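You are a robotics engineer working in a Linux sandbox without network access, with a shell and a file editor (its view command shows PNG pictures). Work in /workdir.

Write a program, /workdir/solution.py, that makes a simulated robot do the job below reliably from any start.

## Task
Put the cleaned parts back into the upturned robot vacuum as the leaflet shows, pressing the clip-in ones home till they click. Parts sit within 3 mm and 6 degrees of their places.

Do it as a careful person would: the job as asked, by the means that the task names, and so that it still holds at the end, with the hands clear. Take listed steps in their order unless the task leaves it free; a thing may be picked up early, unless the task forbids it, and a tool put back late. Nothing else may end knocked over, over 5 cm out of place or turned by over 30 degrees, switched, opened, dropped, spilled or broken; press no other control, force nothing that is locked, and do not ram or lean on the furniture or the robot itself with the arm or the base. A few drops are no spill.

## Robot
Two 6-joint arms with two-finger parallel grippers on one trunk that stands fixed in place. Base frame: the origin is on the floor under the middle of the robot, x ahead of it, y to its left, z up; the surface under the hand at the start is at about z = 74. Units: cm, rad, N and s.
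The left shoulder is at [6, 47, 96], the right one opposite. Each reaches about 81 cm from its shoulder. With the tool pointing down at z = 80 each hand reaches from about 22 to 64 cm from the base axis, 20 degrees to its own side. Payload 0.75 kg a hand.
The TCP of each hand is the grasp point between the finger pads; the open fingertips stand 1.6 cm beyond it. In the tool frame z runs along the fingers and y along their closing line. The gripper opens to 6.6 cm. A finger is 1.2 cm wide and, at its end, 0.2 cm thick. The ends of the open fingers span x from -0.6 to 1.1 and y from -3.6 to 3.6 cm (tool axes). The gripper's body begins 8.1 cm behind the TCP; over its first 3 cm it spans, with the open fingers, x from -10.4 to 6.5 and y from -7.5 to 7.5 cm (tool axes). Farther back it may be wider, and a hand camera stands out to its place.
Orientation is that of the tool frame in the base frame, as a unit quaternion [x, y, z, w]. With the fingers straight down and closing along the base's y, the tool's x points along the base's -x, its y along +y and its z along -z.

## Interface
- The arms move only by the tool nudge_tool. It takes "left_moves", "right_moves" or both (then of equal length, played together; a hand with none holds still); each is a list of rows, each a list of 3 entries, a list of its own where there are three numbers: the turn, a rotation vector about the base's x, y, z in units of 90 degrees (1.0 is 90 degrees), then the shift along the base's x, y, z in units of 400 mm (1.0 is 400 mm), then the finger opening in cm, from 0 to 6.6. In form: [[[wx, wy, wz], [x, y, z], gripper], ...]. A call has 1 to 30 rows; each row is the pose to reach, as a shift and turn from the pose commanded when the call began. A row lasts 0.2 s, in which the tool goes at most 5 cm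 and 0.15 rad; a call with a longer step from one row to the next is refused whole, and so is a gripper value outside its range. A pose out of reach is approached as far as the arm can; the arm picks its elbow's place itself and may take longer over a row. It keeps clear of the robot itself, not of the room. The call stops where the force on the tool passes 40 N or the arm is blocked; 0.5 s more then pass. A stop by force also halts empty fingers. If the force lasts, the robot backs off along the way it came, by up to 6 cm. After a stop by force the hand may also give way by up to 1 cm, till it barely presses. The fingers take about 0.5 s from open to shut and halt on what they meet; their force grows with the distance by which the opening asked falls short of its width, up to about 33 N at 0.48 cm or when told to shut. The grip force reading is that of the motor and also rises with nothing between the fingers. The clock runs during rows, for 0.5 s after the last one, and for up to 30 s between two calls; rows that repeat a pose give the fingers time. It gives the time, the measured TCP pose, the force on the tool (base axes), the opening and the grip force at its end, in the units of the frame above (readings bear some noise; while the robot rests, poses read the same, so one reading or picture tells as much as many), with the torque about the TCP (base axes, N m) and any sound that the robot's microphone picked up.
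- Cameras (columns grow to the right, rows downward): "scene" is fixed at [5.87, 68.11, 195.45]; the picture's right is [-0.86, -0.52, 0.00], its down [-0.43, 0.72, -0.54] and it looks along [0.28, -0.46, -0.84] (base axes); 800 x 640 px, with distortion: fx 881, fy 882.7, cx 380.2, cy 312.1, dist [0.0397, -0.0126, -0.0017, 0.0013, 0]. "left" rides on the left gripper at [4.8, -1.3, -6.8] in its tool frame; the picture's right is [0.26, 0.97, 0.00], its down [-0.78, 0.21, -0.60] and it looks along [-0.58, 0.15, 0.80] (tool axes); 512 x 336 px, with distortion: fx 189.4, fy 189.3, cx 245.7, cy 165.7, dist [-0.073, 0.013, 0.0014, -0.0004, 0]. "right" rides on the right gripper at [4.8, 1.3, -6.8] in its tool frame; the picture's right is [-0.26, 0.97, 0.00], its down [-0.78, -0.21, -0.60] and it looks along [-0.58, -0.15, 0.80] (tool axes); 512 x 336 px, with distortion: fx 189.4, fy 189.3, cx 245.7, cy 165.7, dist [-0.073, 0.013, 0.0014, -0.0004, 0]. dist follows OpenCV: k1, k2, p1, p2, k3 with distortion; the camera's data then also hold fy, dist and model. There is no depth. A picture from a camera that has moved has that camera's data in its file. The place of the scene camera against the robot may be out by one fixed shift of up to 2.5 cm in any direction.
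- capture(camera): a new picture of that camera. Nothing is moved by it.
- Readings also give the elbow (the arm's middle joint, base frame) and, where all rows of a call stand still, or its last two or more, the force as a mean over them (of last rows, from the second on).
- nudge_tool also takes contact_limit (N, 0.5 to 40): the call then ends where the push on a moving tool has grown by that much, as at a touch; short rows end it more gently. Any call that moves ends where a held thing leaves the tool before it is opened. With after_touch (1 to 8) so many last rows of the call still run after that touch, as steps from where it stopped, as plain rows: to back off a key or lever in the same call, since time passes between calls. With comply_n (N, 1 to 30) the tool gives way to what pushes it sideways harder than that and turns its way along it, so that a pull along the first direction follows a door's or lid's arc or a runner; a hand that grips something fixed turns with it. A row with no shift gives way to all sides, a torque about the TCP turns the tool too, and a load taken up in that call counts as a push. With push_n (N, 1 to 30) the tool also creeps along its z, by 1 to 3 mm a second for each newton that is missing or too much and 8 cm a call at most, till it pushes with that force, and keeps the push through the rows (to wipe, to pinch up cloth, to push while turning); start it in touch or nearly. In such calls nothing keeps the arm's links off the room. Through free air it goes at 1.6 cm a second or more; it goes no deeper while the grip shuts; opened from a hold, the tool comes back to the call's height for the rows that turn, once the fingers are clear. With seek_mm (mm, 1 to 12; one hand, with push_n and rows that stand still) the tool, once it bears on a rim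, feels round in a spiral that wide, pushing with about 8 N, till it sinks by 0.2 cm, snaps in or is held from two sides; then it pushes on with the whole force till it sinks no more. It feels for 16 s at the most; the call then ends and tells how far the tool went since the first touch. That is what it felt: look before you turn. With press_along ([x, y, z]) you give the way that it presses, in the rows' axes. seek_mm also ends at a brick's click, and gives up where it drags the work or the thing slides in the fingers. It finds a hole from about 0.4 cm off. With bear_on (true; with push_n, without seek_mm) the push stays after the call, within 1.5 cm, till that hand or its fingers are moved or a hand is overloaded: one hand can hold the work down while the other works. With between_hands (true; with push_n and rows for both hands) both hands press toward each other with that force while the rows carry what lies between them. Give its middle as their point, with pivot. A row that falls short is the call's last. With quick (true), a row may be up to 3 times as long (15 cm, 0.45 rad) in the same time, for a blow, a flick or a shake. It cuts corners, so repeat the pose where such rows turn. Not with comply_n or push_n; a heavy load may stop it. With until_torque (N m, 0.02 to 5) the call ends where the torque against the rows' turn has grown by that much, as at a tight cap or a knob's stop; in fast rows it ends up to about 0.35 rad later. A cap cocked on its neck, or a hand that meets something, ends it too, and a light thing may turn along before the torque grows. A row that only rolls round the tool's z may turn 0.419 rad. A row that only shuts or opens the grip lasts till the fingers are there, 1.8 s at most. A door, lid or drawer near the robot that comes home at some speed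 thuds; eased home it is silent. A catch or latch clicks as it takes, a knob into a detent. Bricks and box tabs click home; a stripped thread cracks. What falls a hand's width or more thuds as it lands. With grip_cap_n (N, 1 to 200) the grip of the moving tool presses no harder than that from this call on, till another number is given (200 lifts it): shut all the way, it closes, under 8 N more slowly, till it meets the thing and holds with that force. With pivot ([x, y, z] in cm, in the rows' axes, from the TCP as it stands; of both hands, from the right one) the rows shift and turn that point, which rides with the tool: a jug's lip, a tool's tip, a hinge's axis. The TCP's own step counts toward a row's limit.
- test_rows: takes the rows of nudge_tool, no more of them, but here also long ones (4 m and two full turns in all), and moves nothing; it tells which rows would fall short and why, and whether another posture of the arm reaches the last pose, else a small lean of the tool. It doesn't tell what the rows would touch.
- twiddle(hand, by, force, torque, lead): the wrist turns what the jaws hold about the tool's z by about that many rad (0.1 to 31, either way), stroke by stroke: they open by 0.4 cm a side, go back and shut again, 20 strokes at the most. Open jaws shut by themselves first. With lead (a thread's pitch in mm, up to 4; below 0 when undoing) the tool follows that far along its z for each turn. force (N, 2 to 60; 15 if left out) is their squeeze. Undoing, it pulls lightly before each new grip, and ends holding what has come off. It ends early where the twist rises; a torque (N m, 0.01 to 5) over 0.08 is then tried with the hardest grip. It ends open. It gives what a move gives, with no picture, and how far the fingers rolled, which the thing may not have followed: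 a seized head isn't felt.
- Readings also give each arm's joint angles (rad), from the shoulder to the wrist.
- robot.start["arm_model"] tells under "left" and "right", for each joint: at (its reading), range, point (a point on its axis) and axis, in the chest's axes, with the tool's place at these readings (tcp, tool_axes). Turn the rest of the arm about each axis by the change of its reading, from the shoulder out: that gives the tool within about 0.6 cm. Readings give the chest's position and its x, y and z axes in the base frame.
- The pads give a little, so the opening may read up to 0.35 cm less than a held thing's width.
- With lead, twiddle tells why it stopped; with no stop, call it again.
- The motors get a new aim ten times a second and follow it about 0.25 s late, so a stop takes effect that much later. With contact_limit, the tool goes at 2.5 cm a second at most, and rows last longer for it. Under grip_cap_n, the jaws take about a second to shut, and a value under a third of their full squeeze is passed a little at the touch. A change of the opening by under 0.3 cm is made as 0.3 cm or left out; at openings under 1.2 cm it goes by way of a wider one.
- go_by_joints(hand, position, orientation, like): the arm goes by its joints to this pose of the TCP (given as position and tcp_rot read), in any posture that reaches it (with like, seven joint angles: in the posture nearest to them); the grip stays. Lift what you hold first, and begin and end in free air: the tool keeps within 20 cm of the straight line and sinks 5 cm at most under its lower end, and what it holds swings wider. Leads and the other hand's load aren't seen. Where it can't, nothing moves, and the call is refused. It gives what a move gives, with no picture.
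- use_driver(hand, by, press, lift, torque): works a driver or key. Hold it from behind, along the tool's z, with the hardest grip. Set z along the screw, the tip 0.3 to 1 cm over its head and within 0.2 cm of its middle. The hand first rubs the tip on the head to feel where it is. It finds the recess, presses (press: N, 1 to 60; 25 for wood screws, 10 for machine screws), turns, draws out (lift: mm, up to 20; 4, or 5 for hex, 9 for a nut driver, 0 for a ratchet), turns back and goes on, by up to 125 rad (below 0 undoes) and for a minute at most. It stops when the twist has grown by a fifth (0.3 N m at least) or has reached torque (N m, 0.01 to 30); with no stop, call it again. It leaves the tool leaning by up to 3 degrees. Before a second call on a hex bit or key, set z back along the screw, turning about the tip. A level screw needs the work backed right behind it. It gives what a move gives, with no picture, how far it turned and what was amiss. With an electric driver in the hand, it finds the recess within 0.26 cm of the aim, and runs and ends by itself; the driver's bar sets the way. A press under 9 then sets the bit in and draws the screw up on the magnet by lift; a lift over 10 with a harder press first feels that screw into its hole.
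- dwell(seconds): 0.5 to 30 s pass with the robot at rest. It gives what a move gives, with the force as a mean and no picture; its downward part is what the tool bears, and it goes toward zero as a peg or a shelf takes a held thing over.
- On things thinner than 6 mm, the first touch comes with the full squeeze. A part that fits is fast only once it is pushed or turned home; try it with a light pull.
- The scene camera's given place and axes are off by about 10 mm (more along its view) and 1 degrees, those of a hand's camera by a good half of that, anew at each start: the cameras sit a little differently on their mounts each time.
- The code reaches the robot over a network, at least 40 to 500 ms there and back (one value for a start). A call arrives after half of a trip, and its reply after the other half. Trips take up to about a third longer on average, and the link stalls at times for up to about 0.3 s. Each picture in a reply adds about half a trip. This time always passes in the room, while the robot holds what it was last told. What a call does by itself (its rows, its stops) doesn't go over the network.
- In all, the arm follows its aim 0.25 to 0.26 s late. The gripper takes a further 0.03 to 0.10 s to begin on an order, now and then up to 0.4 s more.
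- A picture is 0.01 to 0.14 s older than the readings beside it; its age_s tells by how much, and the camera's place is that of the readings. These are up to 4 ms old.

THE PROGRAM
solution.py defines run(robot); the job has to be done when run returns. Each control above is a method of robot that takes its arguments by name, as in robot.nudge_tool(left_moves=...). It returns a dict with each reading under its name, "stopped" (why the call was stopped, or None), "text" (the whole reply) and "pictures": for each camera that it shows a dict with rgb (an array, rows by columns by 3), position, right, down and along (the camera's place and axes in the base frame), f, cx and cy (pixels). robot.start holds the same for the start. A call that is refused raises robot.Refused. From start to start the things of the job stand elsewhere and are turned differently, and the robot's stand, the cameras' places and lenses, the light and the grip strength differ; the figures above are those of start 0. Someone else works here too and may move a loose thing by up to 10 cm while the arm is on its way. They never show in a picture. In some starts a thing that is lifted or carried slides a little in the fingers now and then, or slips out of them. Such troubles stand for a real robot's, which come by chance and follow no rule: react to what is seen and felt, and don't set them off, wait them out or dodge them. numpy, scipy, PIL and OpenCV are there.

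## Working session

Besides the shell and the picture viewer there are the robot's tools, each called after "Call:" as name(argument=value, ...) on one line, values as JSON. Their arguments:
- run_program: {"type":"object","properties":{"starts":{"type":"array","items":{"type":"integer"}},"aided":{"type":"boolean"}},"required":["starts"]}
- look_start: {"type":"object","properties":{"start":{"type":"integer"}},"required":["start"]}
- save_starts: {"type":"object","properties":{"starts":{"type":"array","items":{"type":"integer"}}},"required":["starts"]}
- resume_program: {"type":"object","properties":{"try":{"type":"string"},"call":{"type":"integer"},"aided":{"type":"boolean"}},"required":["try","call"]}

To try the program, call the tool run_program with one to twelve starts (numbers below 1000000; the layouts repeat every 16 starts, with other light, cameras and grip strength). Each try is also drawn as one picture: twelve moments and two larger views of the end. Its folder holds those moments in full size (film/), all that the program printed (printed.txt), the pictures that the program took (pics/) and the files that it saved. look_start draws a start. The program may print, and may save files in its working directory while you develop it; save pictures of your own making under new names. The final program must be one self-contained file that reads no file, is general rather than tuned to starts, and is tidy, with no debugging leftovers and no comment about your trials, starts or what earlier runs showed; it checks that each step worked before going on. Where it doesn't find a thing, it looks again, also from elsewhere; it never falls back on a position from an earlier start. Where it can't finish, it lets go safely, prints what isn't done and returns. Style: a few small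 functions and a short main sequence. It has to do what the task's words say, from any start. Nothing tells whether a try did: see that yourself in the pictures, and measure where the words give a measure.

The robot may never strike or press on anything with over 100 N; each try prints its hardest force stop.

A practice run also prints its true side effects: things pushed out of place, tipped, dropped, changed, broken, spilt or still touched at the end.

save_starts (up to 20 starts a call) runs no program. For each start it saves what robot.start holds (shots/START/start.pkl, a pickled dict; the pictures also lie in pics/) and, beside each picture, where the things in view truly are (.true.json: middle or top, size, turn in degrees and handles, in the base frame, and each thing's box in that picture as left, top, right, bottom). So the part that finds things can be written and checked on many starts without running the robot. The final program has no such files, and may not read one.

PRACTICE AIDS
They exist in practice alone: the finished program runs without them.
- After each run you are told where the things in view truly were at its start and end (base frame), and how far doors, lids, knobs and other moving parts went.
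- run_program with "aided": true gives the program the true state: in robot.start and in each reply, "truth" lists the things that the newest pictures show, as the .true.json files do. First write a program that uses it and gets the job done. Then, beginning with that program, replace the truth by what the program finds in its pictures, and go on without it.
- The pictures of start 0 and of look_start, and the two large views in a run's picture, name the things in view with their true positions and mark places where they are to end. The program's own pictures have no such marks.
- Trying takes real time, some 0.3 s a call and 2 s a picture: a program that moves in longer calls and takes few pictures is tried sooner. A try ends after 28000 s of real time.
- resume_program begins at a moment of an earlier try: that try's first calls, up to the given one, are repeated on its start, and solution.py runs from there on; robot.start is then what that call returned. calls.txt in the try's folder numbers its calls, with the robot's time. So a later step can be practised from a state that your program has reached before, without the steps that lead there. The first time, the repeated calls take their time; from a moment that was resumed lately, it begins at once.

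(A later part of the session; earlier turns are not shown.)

```bash
cd /workdir; cat src/c_robot_model.py src/f_calibrate.py src/g_plan.py
```

```text
# ---------------------------------------------------------------- the robot's build

SHOULDER = {"left": np.array([6.0, 47.0, 96.0]), "right": np.array([6.0, -47.0, 96.0])}
MIRROR = {"left": -1, "right": 1}
UPPER_ARM, FOREARM, HAND, BEND = 30.58, 30.0, 19.97, 0.196
TIP = 1.6                       # the fingertips stand this far beyond the TCP
WIDE = 6.6
DOWN = pose(turn=np.diag([-1.0, 1.0, -1.0]))


def about(axis, angle):
    """Rotation matrices about y (1) or z (2) for an array of angles."""
    R, i, j = np.zeros(np.shape(angle) + (3, 3)), (axis + 1) % 3, (axis + 2) % 3
    R[..., axis, axis], R[..., i, i], R[..., j, j] = 1, np.cos(angle), np.cos(angle)
    R[..., j, i], R[..., i, j] = np.sin(angle), -np.sin(angle)
    return R


def links(side, q):
    """Elbow, wrist and tool pose for joint angles (one set or many)."""
    s, (waist, shoulder, elbow, roll, wrist, turn) = MIRROR[side], np.moveaxis(q, -1, 0)
    base = about(2, s * waist)
    forearm = base @ about(1, shoulder + elbow)
    knee = SHOULDER[side] + UPPER_ARM * (base @ about(1, shoulder + BEND))[..., 2]
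    centre = knee + FOREARM * forearm[..., 2]
    T = np.zeros(np.shape(waist) + (4, 4))
    T[..., :3, :3] = forearm @ about(2, s * roll) @ about(1, wrist) @ about(2, s * turn)
    T[..., :3, 3], T[..., 3, 3] = centre + HAND * T[..., :3, 2], 1
    return knee, centre, T


def forward(side, q):
    return links(side, q)[2]


def inverse(side, T, reach=60.0):
    """Joint angles for tool poses (one or many), elbow up and wrist bent down. What is too far is drawn in."""
    w = T[..., :3, 3] - HAND * T[..., :3, 2] - SHOULDER[side]
    far = np.clip(np.linalg.norm(w, axis=-1), 5, reach)
    waist, slope = np.arctan2(w[..., 1], w[..., 0]), np.arctan2(np.hypot(w[..., 0], w[..., 1]), w[..., 2])
    upper = slope - np.arccos(np.clip((UPPER_ARM ** 2 + far ** 2 - FOREARM ** 2) / (2 * UPPER_ARM * far), -1, 1))
    lower = slope + np.arccos(np.clip((FOREARM ** 2 + far ** 2 - UPPER_ARM ** 2) / (2 * FOREARM * far), -1, 1))
    M, s = np.swapaxes(about(2, waist) @ about(1, lower), -1, -2) @ T[..., :3, :3], MIRROR[side]
    return np.stack([s * waist, upper - BEND, lower - upper + BEND, s * np.arctan2(M[..., 1, 2], M[..., 0, 2]),
                     np.arccos(np.clip(M[..., 2, 2], -1, 1)), s * np.arctan2(M[..., 2, 1], -M[..., 2, 0])], -1)


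def jacobian(side, q):
    """Shift and turn of the tool, in the base's axes, for each radian of each joint."""
    here, moved = forward(side, q), forward(side, q + 1e-5 * np.eye(6))
    return np.array([np.r_[(T - here)[:3, 3], untwist(T @ inv(here))[3:]] for T in moved]).T * 1e5


def nominal_mount(side):
    s = MIRROR[side]
    u, _, v = np.linalg.svd(np.array([[-0.26 * s, 0.97, 0], [-0.78, -0.21 * s, -0.6], [-0.58, -0.15 * s, 0.8]]).T)
    return pose([4.8, 1.3 * s, -6.8], u @ v)


def finger_edges(opening):
    """The edges of the fingertips, by which a hand camera learns where it sits."""
    shape, h = Shape(0.2), opening / 2
    for k in (-1, 1):
        a, b, c, d = np.array([(-0.16, h, TIP), (0.82, h, TIP), (-0.16, h + 0.19, TIP), (0.82, h + 0.19, TIP)]) * [1, k, 1]
        A, B, C, D = np.array([(-1.57, h + 0.38, -2.4), (1.62, h + 0.38, -2.4),
                               (-0.7, h + 1.26, -0.9), (1.32, h + 1.26, -0.9)]) * [1, k, 1]
        outer, near, far = unit(np.cross([d - c, B - b, A - a], [D - c, D - b, C - a]))
        inner, outer, near, far = -k * Y, outer * np.sign(outer[1] * k), near * np.sign(near[0]), -far * np.sign(far[0])
        for u, v, n1, n2, kind in [(a, b, inner, Z, ROUND), (a, A, inner, far, ROUND), (d, D, outer, near, ROUND),
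                                   (b, B, inner, near, SOLID), (c, C, outer, far, ROUND)]:
            shape.line(u, v, n1, n2, 0, kind, BLACK)
        tip = np.array([a, b, c, d])
        shape.hull(np.r_[tip, tip + 1.8 * (np.array([A, B, C, D]) - tip)], 0.06)
    return shape


def finger_lumps(opening):
    """What the fingers hide from the hand camera."""
    shape = Shape()
    blade = [(-0.25, 0, TIP), (0.77, 0, TIP), (-0.25, 0.2, TIP), (0.77, 0.2, TIP),
             (-2.9, 0.4, -6), (2.2, 0.6, -6), (1.75, 2.2, -3), (-1.95, 2.2, -3), (-1.65, 0.35, -2.4)]
    root = [(1.75, 0.4, -1.9), (1.75, 2.2, -1.9), (2.35, 0.4, -3.5), (2.95, 2.3, -3.5), (2.35, 0.4, -7),
            (2.95, 2.3, -7), (-2.25, 0.4, -7), (-2.25, 2.3, -7), (-2.25, 2.2, -2)]
    for k in (-1, 1):
        for points in (blade, root):
            shape.hull((np.array(points) + [0, opening / 2, 0]) * [1, k, 1])
    return shape


# ---------------------------------------------------------------- calibration

MOUNT_PLAY = loose((0.6, 0.6, 0.8), 0.5)
JOINT_PLAY = np.radians([1.2, 0.7, 0.7, 2.5, 1.2, 2.5])


def fit_mount(side, shots):
    """Where a hand camera sits on its gripper, from pictures of the fingers: the pose and its information."""
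    shifts = lattice(steps(2.0, 0.2), steps(1.6, 0.2), steps(2.4, 0.3))
    shots = [(picture, finger_edges(opening)) for picture, opening in shots]
    for picture, _ in shots:
        picture.place, picture.blocks = nominal_mount(side), []
    score = np.mean([picture.sweep(shape, pose(), shifts, 7) for picture, shape in shots], axis=0)
    score -= 0.003 * (shifts ** 2 @ np.diag(MOUNT_PLAY)[:3])
    best = []
    for _ in range(5):
        start = shifts[score.argmax()]
        score[np.linalg.norm(shifts - start, axis=1) < 0.5] = 0
        best.append([picture.fit(shape, pose(), MOUNT_PLAY, (), (8, 5, 3, 2), pose(start)) for picture, shape in shots])
    fits = max(best, key=lambda fits: sum(fit.quality for fit in fits))
    if np.mean([fit.quality for fit in fits]) < 0.45:
        raise Trouble(f"the {side} camera does not show its fingers")
    info = sum(fit.info for fit in fits) + MOUNT_PLAY
    off = np.linalg.solve(info, sum((fit.info + MOUNT_PLAY) @ untwist(fit.place) for fit in fits))
    return inv(twist(off)) @ nominal_mount(side), info


def whitener(info, shift, turn):
    """A matrix that scales a pose's error to its standard deviations, with a floor under them."""
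    return np.linalg.cholesky(np.linalg.inv(np.linalg.inv(info + loose(30, 60)) + np.linalg.inv(loose(shift, turn)))).T


def fit_arms(mounts, views, deck):
    """The joints' zero errors, the cameras' mounts and the deck's place that explain all views of the deck.

    A view is (side, joint readings, the deck as the camera has it, that fit's information)."""
    sides = list(mounts)
    scales = [whitener(info, 0.03, 0.08) for *_, info in views]
    holds = [whitener(mounts[side][1], 0.04, 0.15) for side in sides]

    def unpack(x):
        arms = {side: (x[4 + 12 * k:][:6], inv(twist(x[10 + 12 * k:][:6])) @ mounts[side][0]) for k, side in enumerate(sides)}
        return arms, deck @ twist(np.r_[x[:3], 0, 0, x[3]])

    def errors(x):
        arms, place = unpack(x)
        seen = [scale @ untwist(inv(T) @ inv(forward(side, q + arms[side][0]) @ arms[side][1]) @ place)
                for (side, q, T, _), scale in zip(views, scales)]
        seen = [e / (1 + (e @ e) / 40) ** 0.4 for e in seen]
        held = [np.r_[x[4 + 12 * k:][:6] / JOINT_PLAY, hold @ x[10 + 12 * k:][:6]] for k, hold in enumerate(holds)]
        return np.concatenate(seen + held + [x[:4] / [5, 5, 0.15, 0.2]])

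    found = least_squares(errors, np.zeros(4 + 12 * len(sides)), x_scale="jac")
    return *unpack(found.x), np.linalg.norm(found.fun[:6 * len(views)].reshape(-1, 6), axis=1)


def find_deck(arm):
    """Look ahead of the robot for the vacuum, from more places and for more turns if need be."""
    for turns in (steps(15, 5), steps(180, 6)):
        for x, y in ((42, -4), (52, -4), (42, 10), (42, -18)):
            arm.travel(arm.facing((x, y, TABLE + DECK_HEIGHT), 32, pitch=5 if x < 50 else 20))
            picture = arm.look()
            guess = pose((x, y, TABLE + DECK_HEIGHT)) @ spin(Z, -90)
            fit = picture.search(DECK, guess, loose(2, 5), 16, turns, tries=6)
            fit = picture.fit(DECK, fit.place, loose(2, 5), (), (8, 5, 3, 2))
            if fit.quality > 0.6 and fit.amount > 100:
                return pose((*fit.place[:2, 3], TABLE + DECK_HEIGHT)) @ spin(Z, heading(fit.place))
    raise Trouble("the vacuum is nowhere to be seen")


def calibrate(arms):
    """Learn each camera's mount and each joint's zero error from views of the deck. Gives the deck's place."""
    mounts, views, deck = {}, [], None
    for arm in arms:
        shots = []
        for opening in (WIDE, 4.4, 2.2):
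            arm.grip(opening, 3)
            shots.append((arm.look(), arm.width))
        mounts[arm.side] = fit_mount(arm.side, shots)
        arm.mount = mounts[arm.side][0]
        arm.park()
    for arm in arms:
        deck = find_deck(arm) if deck is None else deck
        target = deck[:3, 3] + 4 * unit((SHOULDER[arm.side] - deck[:3, 3]) * [1, 1, 0])
        for roll, pitch, turn in ((0, 0, 0), (20, 25, -60), (-20, 10, -125), (0, -15, -30), (-20, 25, 60), (20, 10, 125), (0, 35, 20)):
            choices = [arm.facing(target, far, roll, pitch + more, turn) for more in (0, 10, 20, 30) for far in (22, 27)]
            choices = [T for T in choices if strain(arm.side, T) < 7 and apply(T, TIP * Z)[2] > CRUISE - 3]
            if choices:
                arm.travel(choices[0])
                picture = arm.look()
                fit = picture.search(DECK, deck, loose(2, 5), 5, steps(8, 4))
                fit = picture.fit(DECK, fit.place, loose(2, 5), (), (6, 4, 3, 2))
                if fit.quality > 0.55:
                    views.append((arm.side, arm.q, inv(picture.place) @ fit.place, fit.info))
        arm.park()
    found, deck, errors = fit_arms(mounts, views, deck)
    for arm in arms:
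        arm.zero, arm.mount = found[arm.side]
        if sum(view[0] == arm.side and error < 5 for view, error in zip(views, errors)) < 3:
            raise Trouble(f"the {arm.side} arm could not be calibrated")
    return deck


# ---------------------------------------------------------------- choosing grasps and routes

LIMITS = np.array([(-2.2, -1.6, 0.55, -1.7, 0.3, -2.9), (2.2, 1.18, 2.7, 1.7, 2.1, 2.9)])
EASY = np.array([(-1.8, -1.0, 1.0, -0.8, 0.7, -2.4), (1.8, 0.85, 2.4, 0.8, 1.8, 2.4)])
STAND = Shape().block((-40, 17.7), both(70), (60, 82.4))
for shoulder in SHOULDER.values():
    STAND.drum(pose(shoulder), 9.5, (-20, 0), 0, ANY)
HULL = Shape().drum(pose(), 16.2, (-DECK_HEIGHT, 0.05), 0, ANY)
BODY = np.r_[lattice((-0.5, 3.3), np.linspace(-7.4, 7.4, 5), (-8, -11)), lattice((-8.3, -4.5), (-3.3, 0, 3.3), (-8.3, -11)),
             lattice((-10.4,), (-3, 0, 3), (-11, -14)), lattice((6.4,), (-3, 0, 3), (-7.5, -9)), lattice((4.8,), (-3, 0, 3), (-6.2,)),
             lattice((-4, 4), (-4, 4), (-15, -20))]


def finger_points(openings):
    cuts = [(TIP, -0.2, 0.85, 0.2), (0.9, -0.45, 1.0, 0.5), (0.1, -0.7, 1.15, 0.85), (-0.9, -1.05, 1.35, 1.3),
            (-2.4, -1.6, 1.8, 2.0), (-4, -2.2, 2.9, 2.3), (-6.5, -2.9, 2.9, 2.3)]
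    shut = np.array([(x, k * (y + 1e-6), z) for z, x0, x1, thick in cuts for x in (x0, x1) for y in (0, thick) for k in (-1, 1)])
    return shut + np.multiply.outer(openings, np.sign(shut) * Y / 2)


def strain(side, T):
    """How awkward tool poses are for an arm and its camera; infinite where it can't take them."""
    q = inverse(side, T)
    over = np.maximum((q - EASY[1]) / (LIMITS[1] - EASY[1]), (q - EASY[0]) / (LIMITS[0] - EASY[0])).clip(0)
    tilt = np.degrees(np.arccos(np.clip(-T[..., 2, 2], -1, 1)))
    sight = np.degrees(np.arcsin(np.clip(T[..., 2, :3] @ unit(np.array([4.5, 0, -8.4])), -1, 1)))
    cost = 3 * (over ** 2).sum(-1) + (tilt / 40) ** 2 + (np.maximum(50 - sight, 0) / 30) ** 2
    lowest = T[..., 2, 3] + (T[..., 2, :3] @ BODY.T).min(-1)
    return np.where((over.max(-1) < 1) & (tilt < 58) & (lowest > TABLE + 0.5), cost, np.inf)


def clearance(points, obstacles):
    """For each set of points, the least room to the table, the robot's stand and the obstacles (shape, place)."""
    room = np.minimum(points[..., 2] - TABLE, STAND.room(points))
    for shape, place in obstacles:
        local = apply(inv(place), points)
        near = np.linalg.norm(local, axis=-1) < shape.extent() + 3
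        room[near] = np.minimum(room[near], shape.room(local[near]))
    return room.min(-1)


def crowding(tools, openings, obstacles):
    """A cost for the hand at these poses and on its way down to them; infinite where it would hit something."""
    fingers, body = ((points @ np.swapaxes(tools[:, :3, :3], 1, 2) + tools[:, None, :3, 3]) for points in (finger_points(openings), BODY))
    near = clearance(np.concatenate([fingers, fingers + 1.5 * Z, fingers + 3 * Z], 1), obstacles)
    far = clearance(body, obstacles)
    return np.where((near < 0.03) | (far < 0.5), np.inf, 4 * (0.3 - near).clip(0) + 0.5 * (2 - far).clip(0))


def reach_costs(kind, places):
    """For each place of the part (rows), the cost of holding it there with each arm and grasp (columns)."""
    tools = np.array(places)[:, None] @ np.array([grasp.tool for grasp in kind.grasps])
    above = tools + (pose(5 * Z) - pose())
    return np.hstack([strain(side, tools) + np.where(np.isfinite(strain(side, above)), 0, np.inf) for side in SHOULDER])


def plan_route(kind, start, goals, spots, obstacles, shunned=()):
    """The cheapest way to one of the goals, if need be with stops at spots: a list of (side, grasp, place to put it)."""
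    holds = [(side, grasp) for side in SHOULDER for grasp in kind.grasps]
    places = [start, *goals, *spots]
    cost = reach_costs(kind, places) + [grasp.cost / 2 for _, grasp in holds]
    cost[0] += [3 * sum(side == s and apart(grasp.tool, g.tool)[1] < 20 for s, g in shunned) for side, grasp in holds]
    cost[1:1 + len(goals)] += [25 * grasp.rough for _, grasp in holds]
    checked = set()
    for _ in range(150):
        route = cheapest_route(cost, len(goals), 3 if spots else 1)
        fresh = {place for leg in route for place in leg[::2]} - checked
        if not fresh:
            return [(*holds[hold], places[to]) for _, hold, to in route]
        for place in fresh:
            usable = np.flatnonzero(np.isfinite(cost[place]))
            grasps = [holds[hold][1] for hold in usable]
            openings = [grasp.release if 0 < place <= len(goals) else grasp.opening for grasp in grasps]
            tools = places[place] @ np.array([grasp.tool for grasp in grasps])
            cost[place, usable] += crowding(tools, openings, obstacles + [(kind.shape, places[place])])
        checked |= fresh
    return []


def cheapest_route(cost, goals, legs):
    """Legs (from, hold, to) from place 0 to one of the next so many places."""
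    left, choices, route, at = np.r_[np.inf, np.zeros(goals), np.full(len(cost) - goals - 1, np.inf)], [], [], 0
    for _ in range(legs):
        onward = cost + left[:, None]
        total = cost + onward.min(0) + 5
        choices.append((total.min(1) < left, total.argmin(1), onward.argmin(0)))
        left = np.minimum(left, total.min(1))
    for better, hold, to in choices[::-1]:
        if better[at]:
            route.append((at, hold[at], to[hold[at]]))
            at = route[-1][2]
    return route
```

```bash
cd /workdir; cat src/h_arm.py src/k_main.py
```

```text
# ---------------------------------------------------------------- moving an arm

PLAY = np.radians([0.3, 0.6, 0.52, 0.15, 0.14, 0.2])    # friction lets a joint trail its command by about this much
STIFFNESS = np.array([43, 265, 227, 10, 50, 10]) * 100  # N cm for each radian
CRUISE = 87.5                                           # what a hand carries travels above this height
NOISE = np.random.default_rng(0).normal(size=(1500, 3))


class Arm:
    """One arm with its camera. Its tool pose is the true one: the readings with the joints' zero errors added."""

    def __init__(self, robot, side):
        self.robot, self.side, self.opening, self.clicks, self.parked = robot, side, WIDE, 0, False
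        self.zero, self.mount = np.zeros(6), nominal_mount(side)
        self.play, self.slack, self.way = PLAY.copy(), np.zeros(6), np.zeros(6)
        self.whites = [table_white(robot.start["pictures"][side]["rgb"])]
        self.read(robot.start)

    @property
    def tool(self):
        return forward(self.side, self.q + self.zero)

    @property
    def aim(self):
        """The joint angles that are being commanded."""
        return self.q + self.slack

    def read(self, reply):
        self.counts = np.delete(reply[self.side + "_joint angles"], 2)
        self.q = inverse(self.side, pose(reply[self.side + "_position"], forward(self.side, self.counts)[:3, :3]), UPPER_ARM + FOREARM)
        self.stopped = reply.get("stopped")
        self.width, self.force = reply[self.side + "_gripper_width"], np.array(reply[self.side + "_ft_force"])

    def rows(self, begin, poses):
        return [[list(untwist(T @ inv(begin))[3:] / (np.pi / 2)), list((T - begin)[:3, 3] / 40), float(self.opening)] for T in poses]

    def send(self, poses, **options):
        """Command these poses, one a row. Tells whether all rows were run."""
        poses, self.parked = [forward(self.side, self.aim), *poses], False
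        for first in range(0, len(poses) - 1, 20):
            reply = self.robot.nudge_tool(**{self.side + "_moves": self.rows(poses[first], poses[first + 1:first + 21])}, **options)
            self.read(reply)
            self.clicks += any(sound in str(reply.get("heard")) for sound in ("snap", "click"))
            if self.stopped or any("out of reach" in key for key in reply):
                self.slack = np.zeros(6)
                return False
        return True

    def nudge(self, end, rows, **options):
        """Change the command in a straight line, and keep track of where each joint's command lies within its play."""
        before, start, begin = self.counts, self.q, forward(self.side, self.aim)
        change = untwist(inv(begin) @ end)
        if not self.send([begin @ twist(change * min(1, k / rows)) for k in range(1, rows + 2)], **options):
            return False
        moved = self.counts - before
        slack, sure, way = inverse(self.side, end, UPPER_ARM + FOREARM) - start - moved, np.abs(moved) > np.radians(0.13), np.sign(moved)
        turned = sure & (way == -self.way) & (np.abs(moved).max() < 0.04)
        self.play = np.clip(self.play + turned * 0.2 * (slack * way - self.play), 0.6 * PLAY, 1.6 * PLAY)
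        stuck = np.abs(slack) > self.play + np.radians(0.08)
        self.slack = np.where(sure, way * self.play, np.clip(slack, -self.play, self.play) - stuck * np.sign(slack) * np.radians(0.06))
        self.way = np.where(sure, way, self.way)
        return True

    def follow(self, stops, pace=3.0):
        """Go through these true joint angles, taking up each joint's play where it starts or turns back."""
        here, slack, path = self.q + self.zero, self.slack, [self.aim]
        for stop in stops:
            slack = np.where(np.abs(stop - here) > np.radians(0.05), np.sign(stop - here) * self.play, slack)
            begin, end, here = path[-1], stop - self.zero + slack, stop
            poses = forward(self.side, np.linspace(begin, end, 9))
            far, turn = np.max([apart(a, b) for a, b in zip(poses, poses[1:])], axis=0) * 8
            path += list(np.linspace(begin, end, 1 + int(np.ceil(max(far / pace, turn / (2.4 * pace), 1e-6))))[1:])
        if not self.send(forward(self.side, np.array(path[1:] + path[-1:]))):
            return False
        self.slack, self.way = slack, np.sign(slack)
        return True

    def slide(self, goal, pace=2.0):
        """Go to a pose nearby in a straight line."""
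        begin = self.tool
        n = 1 + int(apart(begin, goal)[0] / pace)
        return self.follow([inverse(self.side, begin @ twist(untwist(inv(begin) @ goal) * k / n)) for k in range(1, n + 1)], pace)

    def path_to(self, goal, load):
        """Joint angles on the way up, over and down to a pose."""
        points = np.r_[finger_points(self.opening), BODY, load]

        def lifted(T):
            return raised(T, max(0, CRUISE - apply(T, points)[:, 2].min()))

        def upward(T):
            return [raised(T, h) for h in np.linspace(0, (lifted(T) - T)[2, 3], 5)]

        ends = inverse(self.side, np.array([lifted(self.tool), lifted(goal)]), 58)
        over = [lifted(T) for T in forward(self.side, np.linspace(*ends, 2 + int(np.abs(ends[1] - ends[0]).max() / 0.22)))]
        poses = upward(self.tool)[1:] + over[1:-1] + upward(goal)[::-1]
        poses = [T for T, last in zip(poses, [self.tool] + poses) if sum(apart(T, last)) > 0.01]
        return [inverse(self.side, T, 58.3) for T in poses[:-1]] + [inverse(self.side, goal, 59.2)]

    def travel(self, goal, load=np.zeros((0, 3))):
        """Go to a pose over all that stands on the table. load holds points of what the hand carries, in the tool's frame."""
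        for _ in range(3):
            far, turn = apart(self.tool, goal)
            if self.slide(goal) if far < 4 and turn < 12 else self.follow(self.path_to(goal, load)):
                return
            if self.stopped:
                break
        raise Trouble(f"the {self.side} arm was stopped on its way")

    def shift(self, by, rows=1, **options):
        """Shift the commanded pose without turning it."""
        return self.nudge(pose(by) @ forward(self.side, self.aim), rows, **options)

    def command_for(self, move, point, scale):
        """The commanded shift that, given the joints' play, moves a point of the tool by so much."""
        J = jacobian(self.side, self.q + self.zero)
        joints = np.linalg.inv(J)[:, :3]
        J[:3] += np.cross(J[3:].T, self.tool[:3, :3] @ point).T
        scale, best = np.r_[scale, np.radians([1.5, 1.5, 0.6])], np.asarray(move)
        J, wanted = J / scale[:, None], np.r_[move, 0, 0, 0] / scale
        for spread in (0.5, 0.2, 0.06, 0.02):
            tries = np.r_[[best], best + spread * NOISE]
            pull = self.slack + tries @ joints.T
            slack = np.clip(pull, -self.play, self.play)
            doubt = 0.08 * (slack - self.slack) * (np.abs(slack) > 0.7 * self.play)
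            cost = (((pull - slack) @ J.T - wanted) ** 2).sum(1) + doubt ** 2 @ (J ** 2).sum(0) + ((tries - move) ** 2).sum(1)
            best = tries[cost.argmin()]
        return best

    def steer(self, move, point):
        """Move a point of the tool a little by a plain shift, which the arm makes finely."""
        self.shift(self.command_for(move, point, np.array([0.045, 0.045, 0.1])))

    def approach(self, goal, points, within):
        """Bring these points of the tool's frame down to their places on a slant, so that no joint has to turn back.

        Commanded turns are coarse, so it may take a few goes till they are all within so far of their places."""
        slant, middle = Z + 0.3 * unit(np.cross(Z, goal[:3, 3] - SHOULDER[self.side])), np.mean(points, axis=0)

        def errors():
            return apply(goal, points) - apply(self.tool, points)

        for slack in within * np.array([1, 1.15, 1.35, 1.7, 2.3, 9]):
            self.follow([inverse(self.side, pose(k * slant) @ goal) for k in (2.9, 2.3, 1.7)], 1.0)
            askew, free = errors() - errors().mean(0), self.force[2]
            if np.abs(askew[:, :2]).max() > 0.8 * slack or np.abs(askew[:, 2]).max() > 2.5 * slack:
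                continue
            for _ in range(12):
                off = errors().mean(0)
                if self.force[2] > max(free, 2) + 6:
                    return
                if off[2] > 0.1 or (off[2] > -0.15 and np.abs(errors()[:, :2]).max() < slack):
                    break
                step = np.clip(-0.5 * off[2], 0.05, 0.4)
                self.steer(np.r_[off[:2] * min(1, 1.4 * step / max(-off[2], 0.01)), -step], middle)
            if np.abs(errors()[:, :2]).max() < slack:
                return

    def lower(self, goal, point=TIP * Z):
        """Lower a point of the tool to its place, or until something bears it. Tells how far above the place it is."""
        wound, free = 0.0, self.force[2]
        for _ in range(30):
            before = apply(self.tool, point)
            off = apply(goal, point) - before
            if off[2] > -0.06 or wound > 1.5 or (wound > 0.3 and self.force[2] > free + 3.5):
                break
            step = np.clip(-0.7 * off[2], 0.12, 0.35)
            if wound < 0.3:
                self.steer(np.r_[np.clip(off[:2], -0.12, 0.12), -step], point)
            else:
                self.shift(-step * Z)
            sunk = (before - apply(self.tool, point))[2]
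            wound = max(0.0, wound + step - sunk - 0.03) * (sunk < 0.8 * step)
            free += 0.4 * (self.force[2] - free) * (sunk > 0.6 * step)
        above = (apply(self.tool, point) - apply(goal, point))[2]
        if wound > 0.3:
            self.shift(min(wound, 0.6) * Z)
        return above

    def lean(self, force):
        """Change the command by as much as makes the soft joints push with this much more force."""
        J, begin = jacobian(self.side, self.q + self.zero), forward(self.side, self.aim)
        x = J @ (J[:3].T @ force / STIFFNESS)
        rows = 1 + int(np.linalg.norm(x[:3]) / 0.5 + np.linalg.norm(x[3:]) / 0.05)
        return self.nudge(pose(begin[:3, 3] + x[:3], twist(x)[:3, :3] @ begin[:3, :3]), rows)

    def grip(self, opening, rows=4, **options):
        self.opening = opening
        self.shift(np.zeros(3), rows - 1, **options)

    def look(self):
        data = self.robot.capture(camera=self.side)["pictures"][self.side]
        self.whites.append(table_white(data["rgb"]))
        picture = Picture(data, np.percentile(self.whites[:25], 65, axis=0), self.tool @ self.mount)
        picture.blocks = [(finger_lumps(self.width), self.tool, 0.1)]
        return picture

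    def facing(self, target, distance, roll=0, pitch=0, turn=0):
        """The tool pose that shows the target above the fingers, leaning against the arm's own plane."""
        way = np.asarray(target) - SHOULDER[self.side]
        T = spin(Z, np.degrees(np.arctan2(way[1], way[0]))) @ spin(X, roll) @ spin(Y, -pitch) @ DOWN @ spin(Z, turn)
        return pose(target - apply(T @ self.mount, distance * unit(np.array([0, -0.4, 1])))) @ T

    def park(self):
        if not self.parked:
            self.travel(pose((33, -48 * MIRROR[self.side], 99)) @ DOWN)
        self.parked = True


# ---------------------------------------------------------------- the job

def resting_spots(bench, part):
    """Places where a part can be put down to be taken another way or by the other hand; none out by the leaflet."""
    kind, room = part.kind, np.hypot(*part.kind.size[:2]) / 2 + 1
    spots = bench.bare[(bench.bare[:, 3] > room) & (bench.bare[:, 0] < bench.deck[0, 3] + 13), :3]
    spots = spots[(STAND.room(spots + 7 * Z) > room) & (bench.room(spots + 0.9 * Z, part) > room + 0.5)]
    places = [pose(spot) @ spin(Z, turn) @ rest for spot in spots[::1 + len(spots) // 70] for turn in range(0, 360, 30) for rest in kind.rests]
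    if kind is WHEEL:
        places += [bench.deck @ pose((x, -6.4, 0)) @ spin(Z, turn) for x in (-8.3, 8.3) for turn in (90, 270)]
    return places


def goals_of(bench, step, seat=None):
    return [raised((bench.seat(step) if seat is None else seat) @ spin(Z, turn), step.release) for turn in step.kind.turns]


def choose_route(bench, step, part, shunned):
    """The hand and grasp for the next move, where it takes the part, and its turn if that is into the bay."""
    goals = goals_of(bench, step)
    route = plan_route(step.kind, part.place, goals, resting_spots(bench, part), bench.obstacles(part), shunned)
    if route:
        side, grasp, place = route[0]
        return side, grasp, place, next((turn for turn, goal in zip(step.kind.turns, goals) if goal is place), None)


def choose_drag(bench, step, part):
    """The shift over the table that best brings a part within reach and clear of its neighbours."""
    shifts = np.array([far * spin(Z, turn)[:3, 0] for far in (4, 7, 10, 13) for turn in range(0, 360, 20)])
    body = apply(part.place, lattice(*[np.linspace(-0.5, 0.5, 5)] * 2, (0, 1)) * part.kind.size) * [1, 1, 0] + (TABLE + 0.9) * Z
    room = bench.room(body + shifts[:, None, None] * np.linspace(0, 1, 6)[:, None, None], part).min(-1)
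    edge = (bench.bare[:, 3] - np.linalg.norm(bench.bare[:, :2] - (part.top + shifts)[:, None, :2], axis=-1)).max(1, initial=0)
    cost = reach_costs(part.kind, [pose(shift) @ part.place for shift in shifts])
    cost = (cost + reach_costs(part.kind, goals_of(bench, step)).min(0).clip(max=8)).min(1)
    cost += 0.15 * np.linalg.norm(shifts, axis=1) + (3 - room[:, -1]).clip(0) + 20 * (min(room[0, 0], 0.8) - room.min(1)).clip(0)
    cost[edge < 3] = np.inf
    if not part.on_table or not np.isfinite(cost.min()):
        raise Trouble(f"no way was found to bring the {part.kind.name} to its place")
    return shifts[cost.argmin()]


def far_off(bench):
    """Whether the cassette's bay lies at the very end of the arms' reach."""
    seat = next(bench.seat(step) for step in STEPS if step.kind is CASSETTE)
    return max(reach_costs(step.kind, goals_of(bench, step, seat @ step.seat)).min() for step in STEPS if step.within) > 2


def lies_in_bay(bench, step, part, side):
    """Look how a part lies that was let go at its bay: level in it, on its rim or with one side down."""
    kind = step.kind
    picture, = photograph(bench, side, [apply(bench.seat(step), step.rim * Z)], 17) or [bench.use(side).look()]
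    find_deck_again(bench, picture, step)
    seat = bench.seat(step, part.place)
    starts = [seat, raised(seat, step.rim / 2), raised(seat, step.rim), part.place]
    for way, share in [(way, share) for way in (X, -X, Y, -Y) for share in (0.5, 1)]:
        half = np.abs(way) @ kind.corners[-1]
        tilt = min(np.degrees(np.arctan(share * step.rim / half / 2)), 25)
        starts.append(seat @ pose(0.4 * way + (step.rim - half * np.sin(np.radians(tilt))) * Z) @ spin(np.cross(way, Z), tilt))
    hiders = [(step.walls, seat, 0.0)] + bench.hiders(picture, part)
    fits = [picture.fit(kind.shape, start, loose(0.25, 2.5), hiders, (8, 5, 3, 2)) for start in starts]
    fit = max(fits, key=lambda fit: fit.quality * min(1, fit.amount / 25) + 0.06 * (fit is fits[0]))
    part.place = fit.place
    if fit.quality < 0.5 * kind.usual:
        part.lose()
        return False
    return (apply(inv(seat) @ fit.place, kind.corners) - kind.corners)[:, 2].max() < 0.6


def free_hands(bench):
    """After trouble: get the hands clear, and put back what is still held."""
    for arm in bench.arms.values():
        if apply(arm.tool, TIP * Z)[2] < CRUISE - 2:
            arm.shift(3.5 * Z, 3)
    load = bench.load
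    if load and load.gripped:
        put_down(bench, load.origin)
    elif load:
        load.part.last_seen, bench.load = load.place[:3, 3], None


def take_up(bench, step, part, shunned):
    """Get the part into a hand. Gives the move that it was taken for, or None if it is to be looked at again."""
    for _ in range(3):
        move = choose_route(bench, step, part, shunned)
        if move is None:
            return drag(bench, part, choose_drag(bench, step, part))
        shunned.append(move[:2])
        if pick(bench, move[0], part, move[1]):
            return move
        shunned.pop()
        if part.place is None:
            return None


def advance(bench, step, part, shunned):
    """Move the part once: into its bay, or to where it can be taken better. Tells whether it is home."""
    locate(bench, part)
    move = take_up(bench, step, part, shunned)
    if move is None:
        return False
    side, _, place, turn = move
    if turn is None:
        put_down(bench, place)
        shunned.pop()
        return False
    clicks = bench.clicks
    insert(bench, step, turn)
    part.clicked = bench.clicks > clicks
    for _ in range(2):
        if press(bench, step, part):
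            return True
        if not lies_in_bay(bench, step, part, side):
            raise Trouble(f"the {part.kind.name} lies askew")
    print(f"the {part.kind.name} lies in its place, but was not felt to go home")
    return True


def do_step(bench, step):
    part, shunned = next(part for part in bench.parts if part.kind is step.kind and not part.seated), []
    if step.kind is CASSETTE and far_off(bench):
        pull_vacuum(bench, step)
    troubles = 0
    for _ in range(12):
        try:
            if advance(bench, step, part, shunned):
                part.seated = True
                return
        except Trouble as trouble:
            print(trouble)
            free_hands(bench)
            troubles += 1
            if troubles > 3:
                break
    raise Trouble(f"the {step.kind.name} could not be brought to its place")
```

```bash
cd /workdir; cat src/j_handle.py; cat dev/build.sh dev/hooks.py dev/trace.py dev/exp5.py dev/sm.sh dev/pr.sh
```

```text
# ---------------------------------------------------------------- handling a part

PADS = pose((0.3, 0, 1.2))      # where the fingers pinch, in the tool's frame


class Load:
    """A part in a hand: its pose in the tool's frame."""

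    def __init__(self, arm, part, grasp):
        self.arm, self.part, self.grasp, self.origin = arm, part, grasp, part.place
        off = untwist(inv(arm.tool) @ part.place @ grasp.tool)
        self.held = twist(off * [1, 0, 1, 1, 1, 1]) @ inv(grasp.tool)
        self.shape = part.kind.shape
        if part.kind is FOAM:
            self.shape = slab(*np.where(np.abs(self.held[1, :2]) > 0.7, arm.width + 0.05, FOAM.size[:2]) / 2, FOAM.size[2], 0.08, DARK)
        part.lose()

    @property
    def place(self):
        return self.arm.tool @ self.held

    @property
    def points(self):
        return apply(self.held, lattice(*[(-0.5, 0.5)] * 2, (0, 1)) * self.part.kind.size)

    @property
    def gripped(self):
        return self.arm.width > 0.5 * self.grasp.width - 0.07

    def tool_for(self, place):
        return place @ inv(self.held)

    def fit(self, picture, hiders, shift, turn, slip=np.zeros(6), reaches=(10, 6, 3, 2)):
        held = twist(slip) @ inv(PADS) @ self.held
        return picture.fit(self.shape, self.arm.tool @ PADS @ held, hinged(shift, turn, held), hiders, reaches)

    def check(self, picture, hiders=(), margin=0.05):
        """See that the part is still held. Take it as slid or tipped in the fingers if that fits better by a margin."""
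        if not self.gripped:
            raise Trouble(f"the {self.part.kind.name} is not in the fingers")
        usual = self.part.kind.usual
        best = still = self.fit(picture, hiders, *((0.015, 0.15) if margin else ((0.2, 0.08, 0.2), (2.5, 2.5, 3))))
        for sag, tip in [(z, a) for z in (0, 0.6) for a in (0, -0.15, 0.15, -0.35, 0.35)]:
            slips = [self.fit(picture, hiders, (0.25, 0.03, 0.25), (1, 5, 0.5), np.r_[x, 0, sag, 0, tip, 0]) for x in (0, -0.6, 0.6)]
            best = max([best, *slips], key=lambda fit: fit.quality + (fit is still) * max(margin, 0.03) * usual)
            if best.quality > 0.8 * usual:
                break
        if best.quality > 0.45 * usual and not (margin and best is still):
            self.held = inv(self.arm.tool) @ best.place
        return best


def find_again(bench, picture, part):
    """Refit a part in a close picture. False if it isn't about where it was."""
    kind, hiders = part.kind, bench.casing + bench.hiders(picture, part)
    info = lying(part.place) if part.on_table else loose(0.3, 3)
    fit = picture.search(kind.shape, part.place, info, 0.9, range(0, 180, 10) if kind is CASTER else (-5, 0, 5), hiders, 6)
    if fit.quality > 0.55 * kind.usual:
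        part.place = fit.place
    return fit.quality > 0.55 * kind.usual


def find_deck_again(bench, picture, step):
    """Refit the vacuum, which may slide on the table, and the cassette if the step is about that."""
    held = [(bench.load.shape, bench.load.place, 0.1)] if bench.load else []
    hiders = held + [(shape, T, 0.25 * (shape is not WHEEL.shape)) for shape, T, _ in bench.hiders(picture)]
    level = pose((*bench.deck[:2, 3], TABLE + DECK_HEIGHT)) @ spin(Z, heading(bench.deck))
    fit = picture.fit(DECK, level, loose((0.2, 0.2, 0.1), (0.3, 0.3, 0.5)), hiders, (8, 5, 3, 2))
    if fit.quality < 0.6:
        other = picture.search(DECK, level, lying(level), 3, steps(9, 3), hiders)
        fit = other if other.quality > fit.quality + 0.08 else fit
    if fit.quality > 0.45 and fit.amount > 30:
        for part in bench.parts:
            if part.seated:
                part.place = fit.place @ inv(bench.deck) @ part.place
        bench.deck = fit.place
    if step.within:
        holder = bench.holder(step)
        info = loose((0.05, 0.05, 0.05), (0.2, 0.2, 0.4))
        holder.place = picture.fit(holder.kind.shape, holder.place, info, bench.casing + bench.hiders(picture, holder) + held, (4, 3, 2)).place
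    return fit


def pick(bench, side, part, grasp):
    """Take a part into the hand. False if it no longer lies as the grasp was planned for."""
    arm, planned = bench.use(side), part.place
    arm.opening = WIDE
    arm.travel(raised(planned @ grasp.tool, 3.5 + part.kind.size[2] / 2))
    if not find_again(bench, arm.look(), part):
        part.lose()
        return False
    if apart(planned, part.place)[0] > 1.2 or apart(planned, part.place)[1] > 8:
        return False
    goal, arm.opening = part.place @ grasp.tool, grasp.opening
    tips = finger_points(grasp.opening)[:8]
    over = apply(part.place, part.kind.corners)[:, 2].max() - apply(goal, tips)[:, 2].min()
    arm.approach(raised(goal, np.clip(over, 0, 2.5) + 0.3), tips, 0.22)
    if arm.lower(goal) > 0.3:
        raise Trouble(f"the fingers met something above the {part.kind.name}")
    arm.grip(0, 7, grip_cap_n=12 if part.kind is FOAM else 200)
    bench.load = Load(arm, part, grasp)
    arm.slide(raised(arm.tool, 3))
    picture = arm.look()
    bench.load.check(picture, bench.hiders(picture), 0)
    return True


def let_go(bench):
    """Open the fingers and lift them off. The part stays where it is."""
    load, arm, bench.load = bench.load, bench.load.arm, None
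    load.part.place = load.place
    arm.grip(load.grasp.release, 4)
    arm.slide(raised(arm.tool, 2), 1.0)
    arm.opening = WIDE
    arm.slide(raised(arm.tool, 2.5))


def put_down(bench, place):
    load, arm = bench.load, bench.load.arm
    arm.travel(raised(load.tool_for(place), 3), load.points)
    load.check(arm.look())
    arm.approach(raised(load.tool_for(place), 0.5), load.points, 0.3)
    if arm.lower(raised(load.tool_for(place), -0.2), load.held[:3, 3]) > 1.2 and place is not load.origin:
        raise Trouble(f"something is in the way of the {load.part.kind.name}")
    let_go(bench)
    load.part.place = place


def insert(bench, step, turn):
    """Lower the part into its bay and let go. If it lands on the rim, lift it, look and aim anew."""
    load, arm, underside = bench.load, bench.load.arm, step.kind.corners[::2]

    def tool_at(height, aside=np.zeros(3)):
        return load.tool_for(pose(height * Z + aside) @ bench.seat(step) @ spin(Z, turn))

    def look(margin):
        picture = arm.look()
        load.check(picture, [(step.walls, bench.seat(step), 0.0)] + bench.hiders(picture), margin)
        find_deck_again(bench, picture, step)

    arm.travel(tool_at(step.rim + 2.5), load.points)
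    for attempt in range(10):
        look(0.05)
        aside = 0.025 * min(attempt, 4) * NOISE[attempt] * [1, 1, 0]
        arm.approach(tool_at(step.rim + 0.3, aside), apply(load.held, underside), 0.075)
        tips = apply(inv(load.held), finger_points(arm.width)[:8])[:, 2].min()
        release = max(step.release, min(step.rim + 0.1 - tips, step.rim - 0.25))
        arm.lower(tool_at(release, aside), load.held[:3, 3])
        look(0.17)
        if apply(inv(bench.seat(step)) @ load.place, underside)[:, 2].max() < (release + step.rim) / 2 + 0.04:
            return let_go(bench)
        arm.shift(3.2 * Z, 3)
    raise Trouble(f"the {step.kind.name} does not go into its place")


def touch_pose(bench, point, part=None):
    """The arm and the pose with which shut fingers best press down on a point."""
    choices, obstacles = [], bench.obstacles(part)[int(HULL.room(apply(inv(bench.deck), point)) < 0):]
    tip = lattice((-0.16, 0.82), (-0.19, 0.19), [TIP])
    for side in SHOULDER:
        way = point - SHOULDER[side]
        for pitch, turn in [(pitch, turn) for pitch in np.arange(0, 56, 3) for turn in (0, 90, -90)]:
            T = spin(Z, np.degrees(np.arctan2(way[1], way[0]))) @ spin(Y, -pitch) @ DOWN @ spin(Z, turn)
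            corners = apply(T, tip)
            T = pose(point - corners[corners[:, 2] < corners[:, 2].min() + 0.1].mean(0)) @ T
            cost = strain(side, T) + (pitch / 25) ** 2 + 0.5 * bench.arms[side].parked
            if part and part.kind is CASSETTE:      # across its thin dividing wall
                cost -= 8 * abs(T[:3, 0] @ part.place[:3, 0])
            choices.append((cost + crowding(raised(T, 0.3)[None], [0], obstacles)[0], side, T))
    cost, side, T = min(choices, key=lambda choice: choice[0])
    if not np.isfinite(cost):
        raise Trouble("no fingertip reaches the place to press")
    return side, T


def touch(bench, point, part, clear, depth=0.8):
    """Bring shut fingers down on a point from so high. Gives the arm, the fingertip and how high it found the point."""
    side, goal = touch_pose(bench, point, part)
    arm, tip = bench.use(side), apply(inv(goal), point)
    arm.opening = 0
    arm.travel(raised(goal, clear))
    arm.approach(raised(goal, 0.6), [tip], 0.12)
    return arm, tip, arm.lower(raised(goal, -depth), tip) - depth


def press(bench, step, part):
    """Feel how high a part lies at its bay, and press it home. Tells whether it is there."""
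    part.place, clicks, force = bench.seat(step, part.place), bench.clicks, 0
    arm, tip, height = touch(bench, part.top, part, step.rim + 2)
    most = (34 if step.clips and not part.clicked else 14 * (height > 0.3)) * (height < max(0.5, step.rim - 0.8))
    while bench.clicks == clicks and force < 1.6 * most and np.linalg.norm(arm.force) < most:
        force = force + 3.5 if arm.lean(-3.5 * Z) else 0
    height = min(height, (apply(arm.tool, tip) - part.top)[2])
    if force:
        arm.lean(force * Z)
    arm.shift((3 + max(0, step.rim - part.kind.size[2])) * Z, 3)
    part.clicked |= bench.clicks > clicks
    return part.clicked if step.clips else -0.6 < height < 0.35


def drag(bench, part, by):
    """Draw a part over the table with a fingertip on its top."""
    arm, _, _ = touch(bench, part.top, part, 3)
    arm.shift(by, 2 * int(np.linalg.norm(by)), push_n=5, press_along=[0, 0, -1])
    arm.shift(5 * Z, 3)
    part.place = pose(by) @ part.place
    part.lose()


def pull_vacuum(bench, step):
    """Hook a fingertip into the right wheel's bay, and draw the vacuum a little way toward that arm."""
    arm, tip, _ = touch(bench, apply(bench.deck, (11.2, -1.5, -1.5)), None, 4, 0)
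    way = unit((SHOULDER[arm.side] - apply(arm.tool, tip)) * [1, 1, 0])
    for _ in range(14):
        if apart(bench.home, bench.deck)[0] > 3 or apart(bench.home, bench.deck)[1] > 15:
            break
        arm.shift(0.8 * way, 2)
        find_deck_again(bench, arm.look(), step)
    arm.shift(-1.5 * way, 2)
    arm.shift(5 * Z, 3)
#!/bin/bash
# build.sh [dev tail files...]
cd /workdir; cat src/[a-z]_*.py "$@" > solution.py; python3 -c "import ast;ast.parse(open('solution.py').read())" && wc -l solution.py


# ======== dev hooks
import pickle, time
np.set_printoptions(precision=2, suppress=True, linewidth=200)
LOG = []
NCALL = [0]
def note(*a):
    _print('[%d]' % NCALL[0], *a, file=TRACE, flush=True)
TRACE = open('trace.txt', 'w'); _print = print
def print(*a, **k): note('!!', *a)
class Spy:
    def __init__(s, robot): s._r = robot
    def __getattr__(s, k):
        v = getattr(s._r, k)
        if k in ('start', 'Refused') or not callable(v): return v
        def call(**kw):
            r = v(**kw); NCALL[0] += 1
            keep = {a: b for a, b in r.items() if a not in ('pictures',)}
            if k == 'capture':
                d = dict(list(r['pictures'].values())[0]); d['png'] = cv2.imencode('.png', np.asarray(d.pop('rgb')))[1].tobytes(); keep['pic'] = d
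            LOG.append(dict(n=NCALL[0], call=k, args=kw, r=keep)); return r
        return call
_look = Arm.look
def look(self):
    p = _look(self); LOG[-1].update(side=self.side, place=p.place.copy(), tool=self.tool, w=self.width, white=np.percentile(self.whites[:25], 65, axis=0)); p.n = NCALL[0]; return p
Arm.look = look
_send = Arm.send
def send(self, path, **o):
    ok = _send(self, path, **o); LOG[-1].update(side=self.side, q=self.q.copy(), tool=self.tool, slack=self.slack.copy()); return ok
Arm.send = send
def save(): pickle.dump(LOG, open('log.pkl', 'wb'))


# ======== dev tracing
import traceback
def fmt(T): x=untwist(T); return ('%s %s'%(x[:3].round(2).tolist(),np.degrees(x[3:]).round(1).tolist())).replace(',','')
STATE={}
def truth_of(kind,near):
    for l in LOG[::-1]:
        c=[t for t in l['r'].get('truth',[]) if t['name'].split()[-1]==kind.name.split()[-1] and (t['name'].split()[0]==kind.name.split()[0] or 'filter' not in t['name'])]
        v=[t for t in l['r'].get('truth',[]) if t['name']=='robot vacuum']
        if c and v:
            D=pose(v[0]['centre'][:2]+[81.])@spin(Z,v[0]['yaw']); t=min(c,key=lambda t:np.linalg.norm(np.array(t['centre'])-near))
            return 'TRUE deck xy %s foot %.1f yaw %.0f tilt %s vac %s %s'%(apply(inv(D),t['centre'])[:2].round(1),t['foot_top_z'][0]-81,(t['yaw']-v[0]['yaw']+180)%360-180,t['tilt'],v[0]['centre'][:2],v[0]['yaw'])
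        if l['call']=='capture': return ''
    return ''
def wrap(owner,name,after):
    f=globals()[name] if owner is None else getattr(owner,name)
    def g(*a,**k):
        n=NCALL[0]; r=f(*a,**k); msg=after(r,*a,**k)
        if msg: note(name,'n%d'%(NCALL[0]-n),' '.join(msg.split()))
        return r
    if owner is None: globals()[name]=g
    else: setattr(owner,name,g)
def tiltof(T): return int(round(np.degrees(np.arccos(-T[2,2]))*(1 if T[2,0]>0 else -1)))
def snap(b): LOG[-1]['bench']=dict(deck=b.deck,home=b.home,bare=b.bare,parts=[(p.kind.name,p.place,p.seated) for p in b.parts],arms={s:(a.zero,a.mount) for s,a in b.arms.items()})
wrap(None,'drag',lambda r,b,part,by:'%s by %s %s'%(part.kind.name,by,truth_of(part.kind,part.last_seen)))
wrap(None,'pull_vacuum',lambda r,b,step:'%.1f cm %.0f deg'%apart(b.home,b.deck))
wrap(None,'choose_route',lambda r,b,step,part,sh:snap(b) or 'NONE %s at %s'%(part.kind.name,part.place[:3,3]) if r is None else snap(b) or '%s %s w%.1f tilt %d/%d turn %s from %s to %s'%(step.kind.name,r[0],r[1].width,tiltof(part.place@r[1].tool),tiltof(r[2]@r[1].tool),r[3],part.place[:2,3].round(),r[2][:2,3].round()))
def lastcap(): return [l for l in LOG if l['call']=='capture'][-1]
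def _chk(r,load,picture=None,hiders=(),margin=0):
    lastcap().setdefault('fits',[]).append((load.part.kind.name,r.place))
    return 'q%.2f w%.2f held %s'%(r.quality/load.part.kind.usual,load.arm.width,fmt(load.held@load.grasp.tool))
wrap(Load,'check',_chk)
def _dk(r,b,p,step):
    lastcap().setdefault('fits',[]).append(('deck',r.place)); old=STATE.get('deck',b.deck); STATE['deck']=b.deck
    rel=''
    if b.load:
        rel='| rel '+fmt(inv(b.seat(step))@b.load.place@(spin(Z,180) if (inv(b.seat(step))@b.load.place)[0,0]<0 else np.eye(4)))+' '+truth_of(step.kind,b.load.place[:3,3]).split(' vac')[0]
    return 'q%.2f a%.0f d %s %s'%(r.quality,r.amount,untwist(inv(old)@b.deck)[:3].round(2),rel)
wrap(None,'find_deck_again',_dk)
def _fa(r,b,p,part):
    lastcap().setdefault('fits',[]).append((part.kind.name,part.place)); return None if r else 'NOT FOUND'
wrap(None,'find_again',_fa)
wrap(Arm,'lower',lambda r,a,goal,point=TIP*Z:'above %.2f off %s rot %s F %s'%(r,(apply(a.tool,point)-apply(goal,point))[:2],np.degrees(untwist(a.tool@inv(goal))[3:]).round(1),a.force))
wrap(Arm,'approach',lambda r,a,goal,pts,w:'%s rot %s'%((apply(a.tool,pts)-apply(goal,pts)).mean(0),np.degrees(untwist(a.tool@inv(goal))[3:]).round(1)))
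wrap(Arm,'lean',lambda r,a,f:'%s tip %s F %s'%(f[2],apply(a.tool,TIP*Z),a.force))
def _in(r,b,step,part,side):
    if part.place is None: return 'LOST '+truth_of(step.kind,part.last_seen)
    lastcap().setdefault('fits',[]).append((part.kind.name,part.place)); return '%s %s %s'%(r,fmt(inv(b.seat(step,part.place))@part.place),truth_of(step.kind,part.place[:3,3]))
wrap(None,'lies_in_bay',_in)
wrap(None,'press',lambda r,b,step,part:('HOME' if r else 'NOT HOME')+' clicked %s'%part.clicked)
wrap(None,'take_stock',lambda r,b,P:[p.kind.name for p in b.parts if p.place is None] and 'missing %s'%[p.kind.name for p in b.parts if p.place is None])
_send2=Arm.send
def send2(self,poses,**o):
    n=len(LOG); ok=_send2(self,poses,**o); r=LOG[-1]['r']
    if not ok: note('STOP',r['stopped'],[(k,v) for k,v in r.items() if 'reach' in k])
    for l in LOG[n:]:
        if 'heard' in l['r']: note('HEARD',l['r']['heard'],'F',self.force)
    return ok
Arm.send=send2
def run(robot):
    robot=Spy(robot); arms=[Arm(robot,s) for s in('left','right')]; failed=[]
    try:
        bench=Bench(arms,calibrate(arms)); note('deck',bench.deck[:3,3],heading(bench.deck))
        survey(bench)
        for step in STEPS:
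            if step.within and not bench.holder(step).seated or NCALL[0]>1400: continue
            try: do_step(bench,step)
            except Trouble as t: note('STEP FAILED',t); failed.append(step.kind.name)
        for arm in arms: arm.park()
    except Exception: note(traceback.format_exc()); failed.append('CRASH')
    finally: save(); note('END cpu',time.process_time()); _print(failed)
#!/bin/bash
# sm.sh RUN : one-line-per-event summary
grep -v "lean n1\|approach n\|lower n\|check n\|find_deck_again\|^  \|^Traceback" /workdir/runs/$1/trace.txt | sed 's/choose_route n0/>/; s/take_stock n0//; s/TRUE deck xy/T/' | uniq -f1 | awk -v a=${2:-0} -v b=${3:-999999} '{ if ($1 ~ /^\[/) n=substr($1,2)+0; if (n>=a && n<=b) print}' | cut -c1-130
#!/bin/bash
# pr.sh RUN [from [to]] : compact trace.txt
awk -v a=${2:-0} -v b=${3:-999999} '{n=substr($1,2)+0; if ($1 ~ /^\[/) m=n; if (m>=a && m<=b) print}' /workdir/runs/$1/trace.txt | grep -v "lean n1 -\|^  \|^Traceback" | sed 's/find_deck_again n0/deck/; s/TRUE deck xy/T/; s/check n[01]/chk/' | cut -c1-150
```

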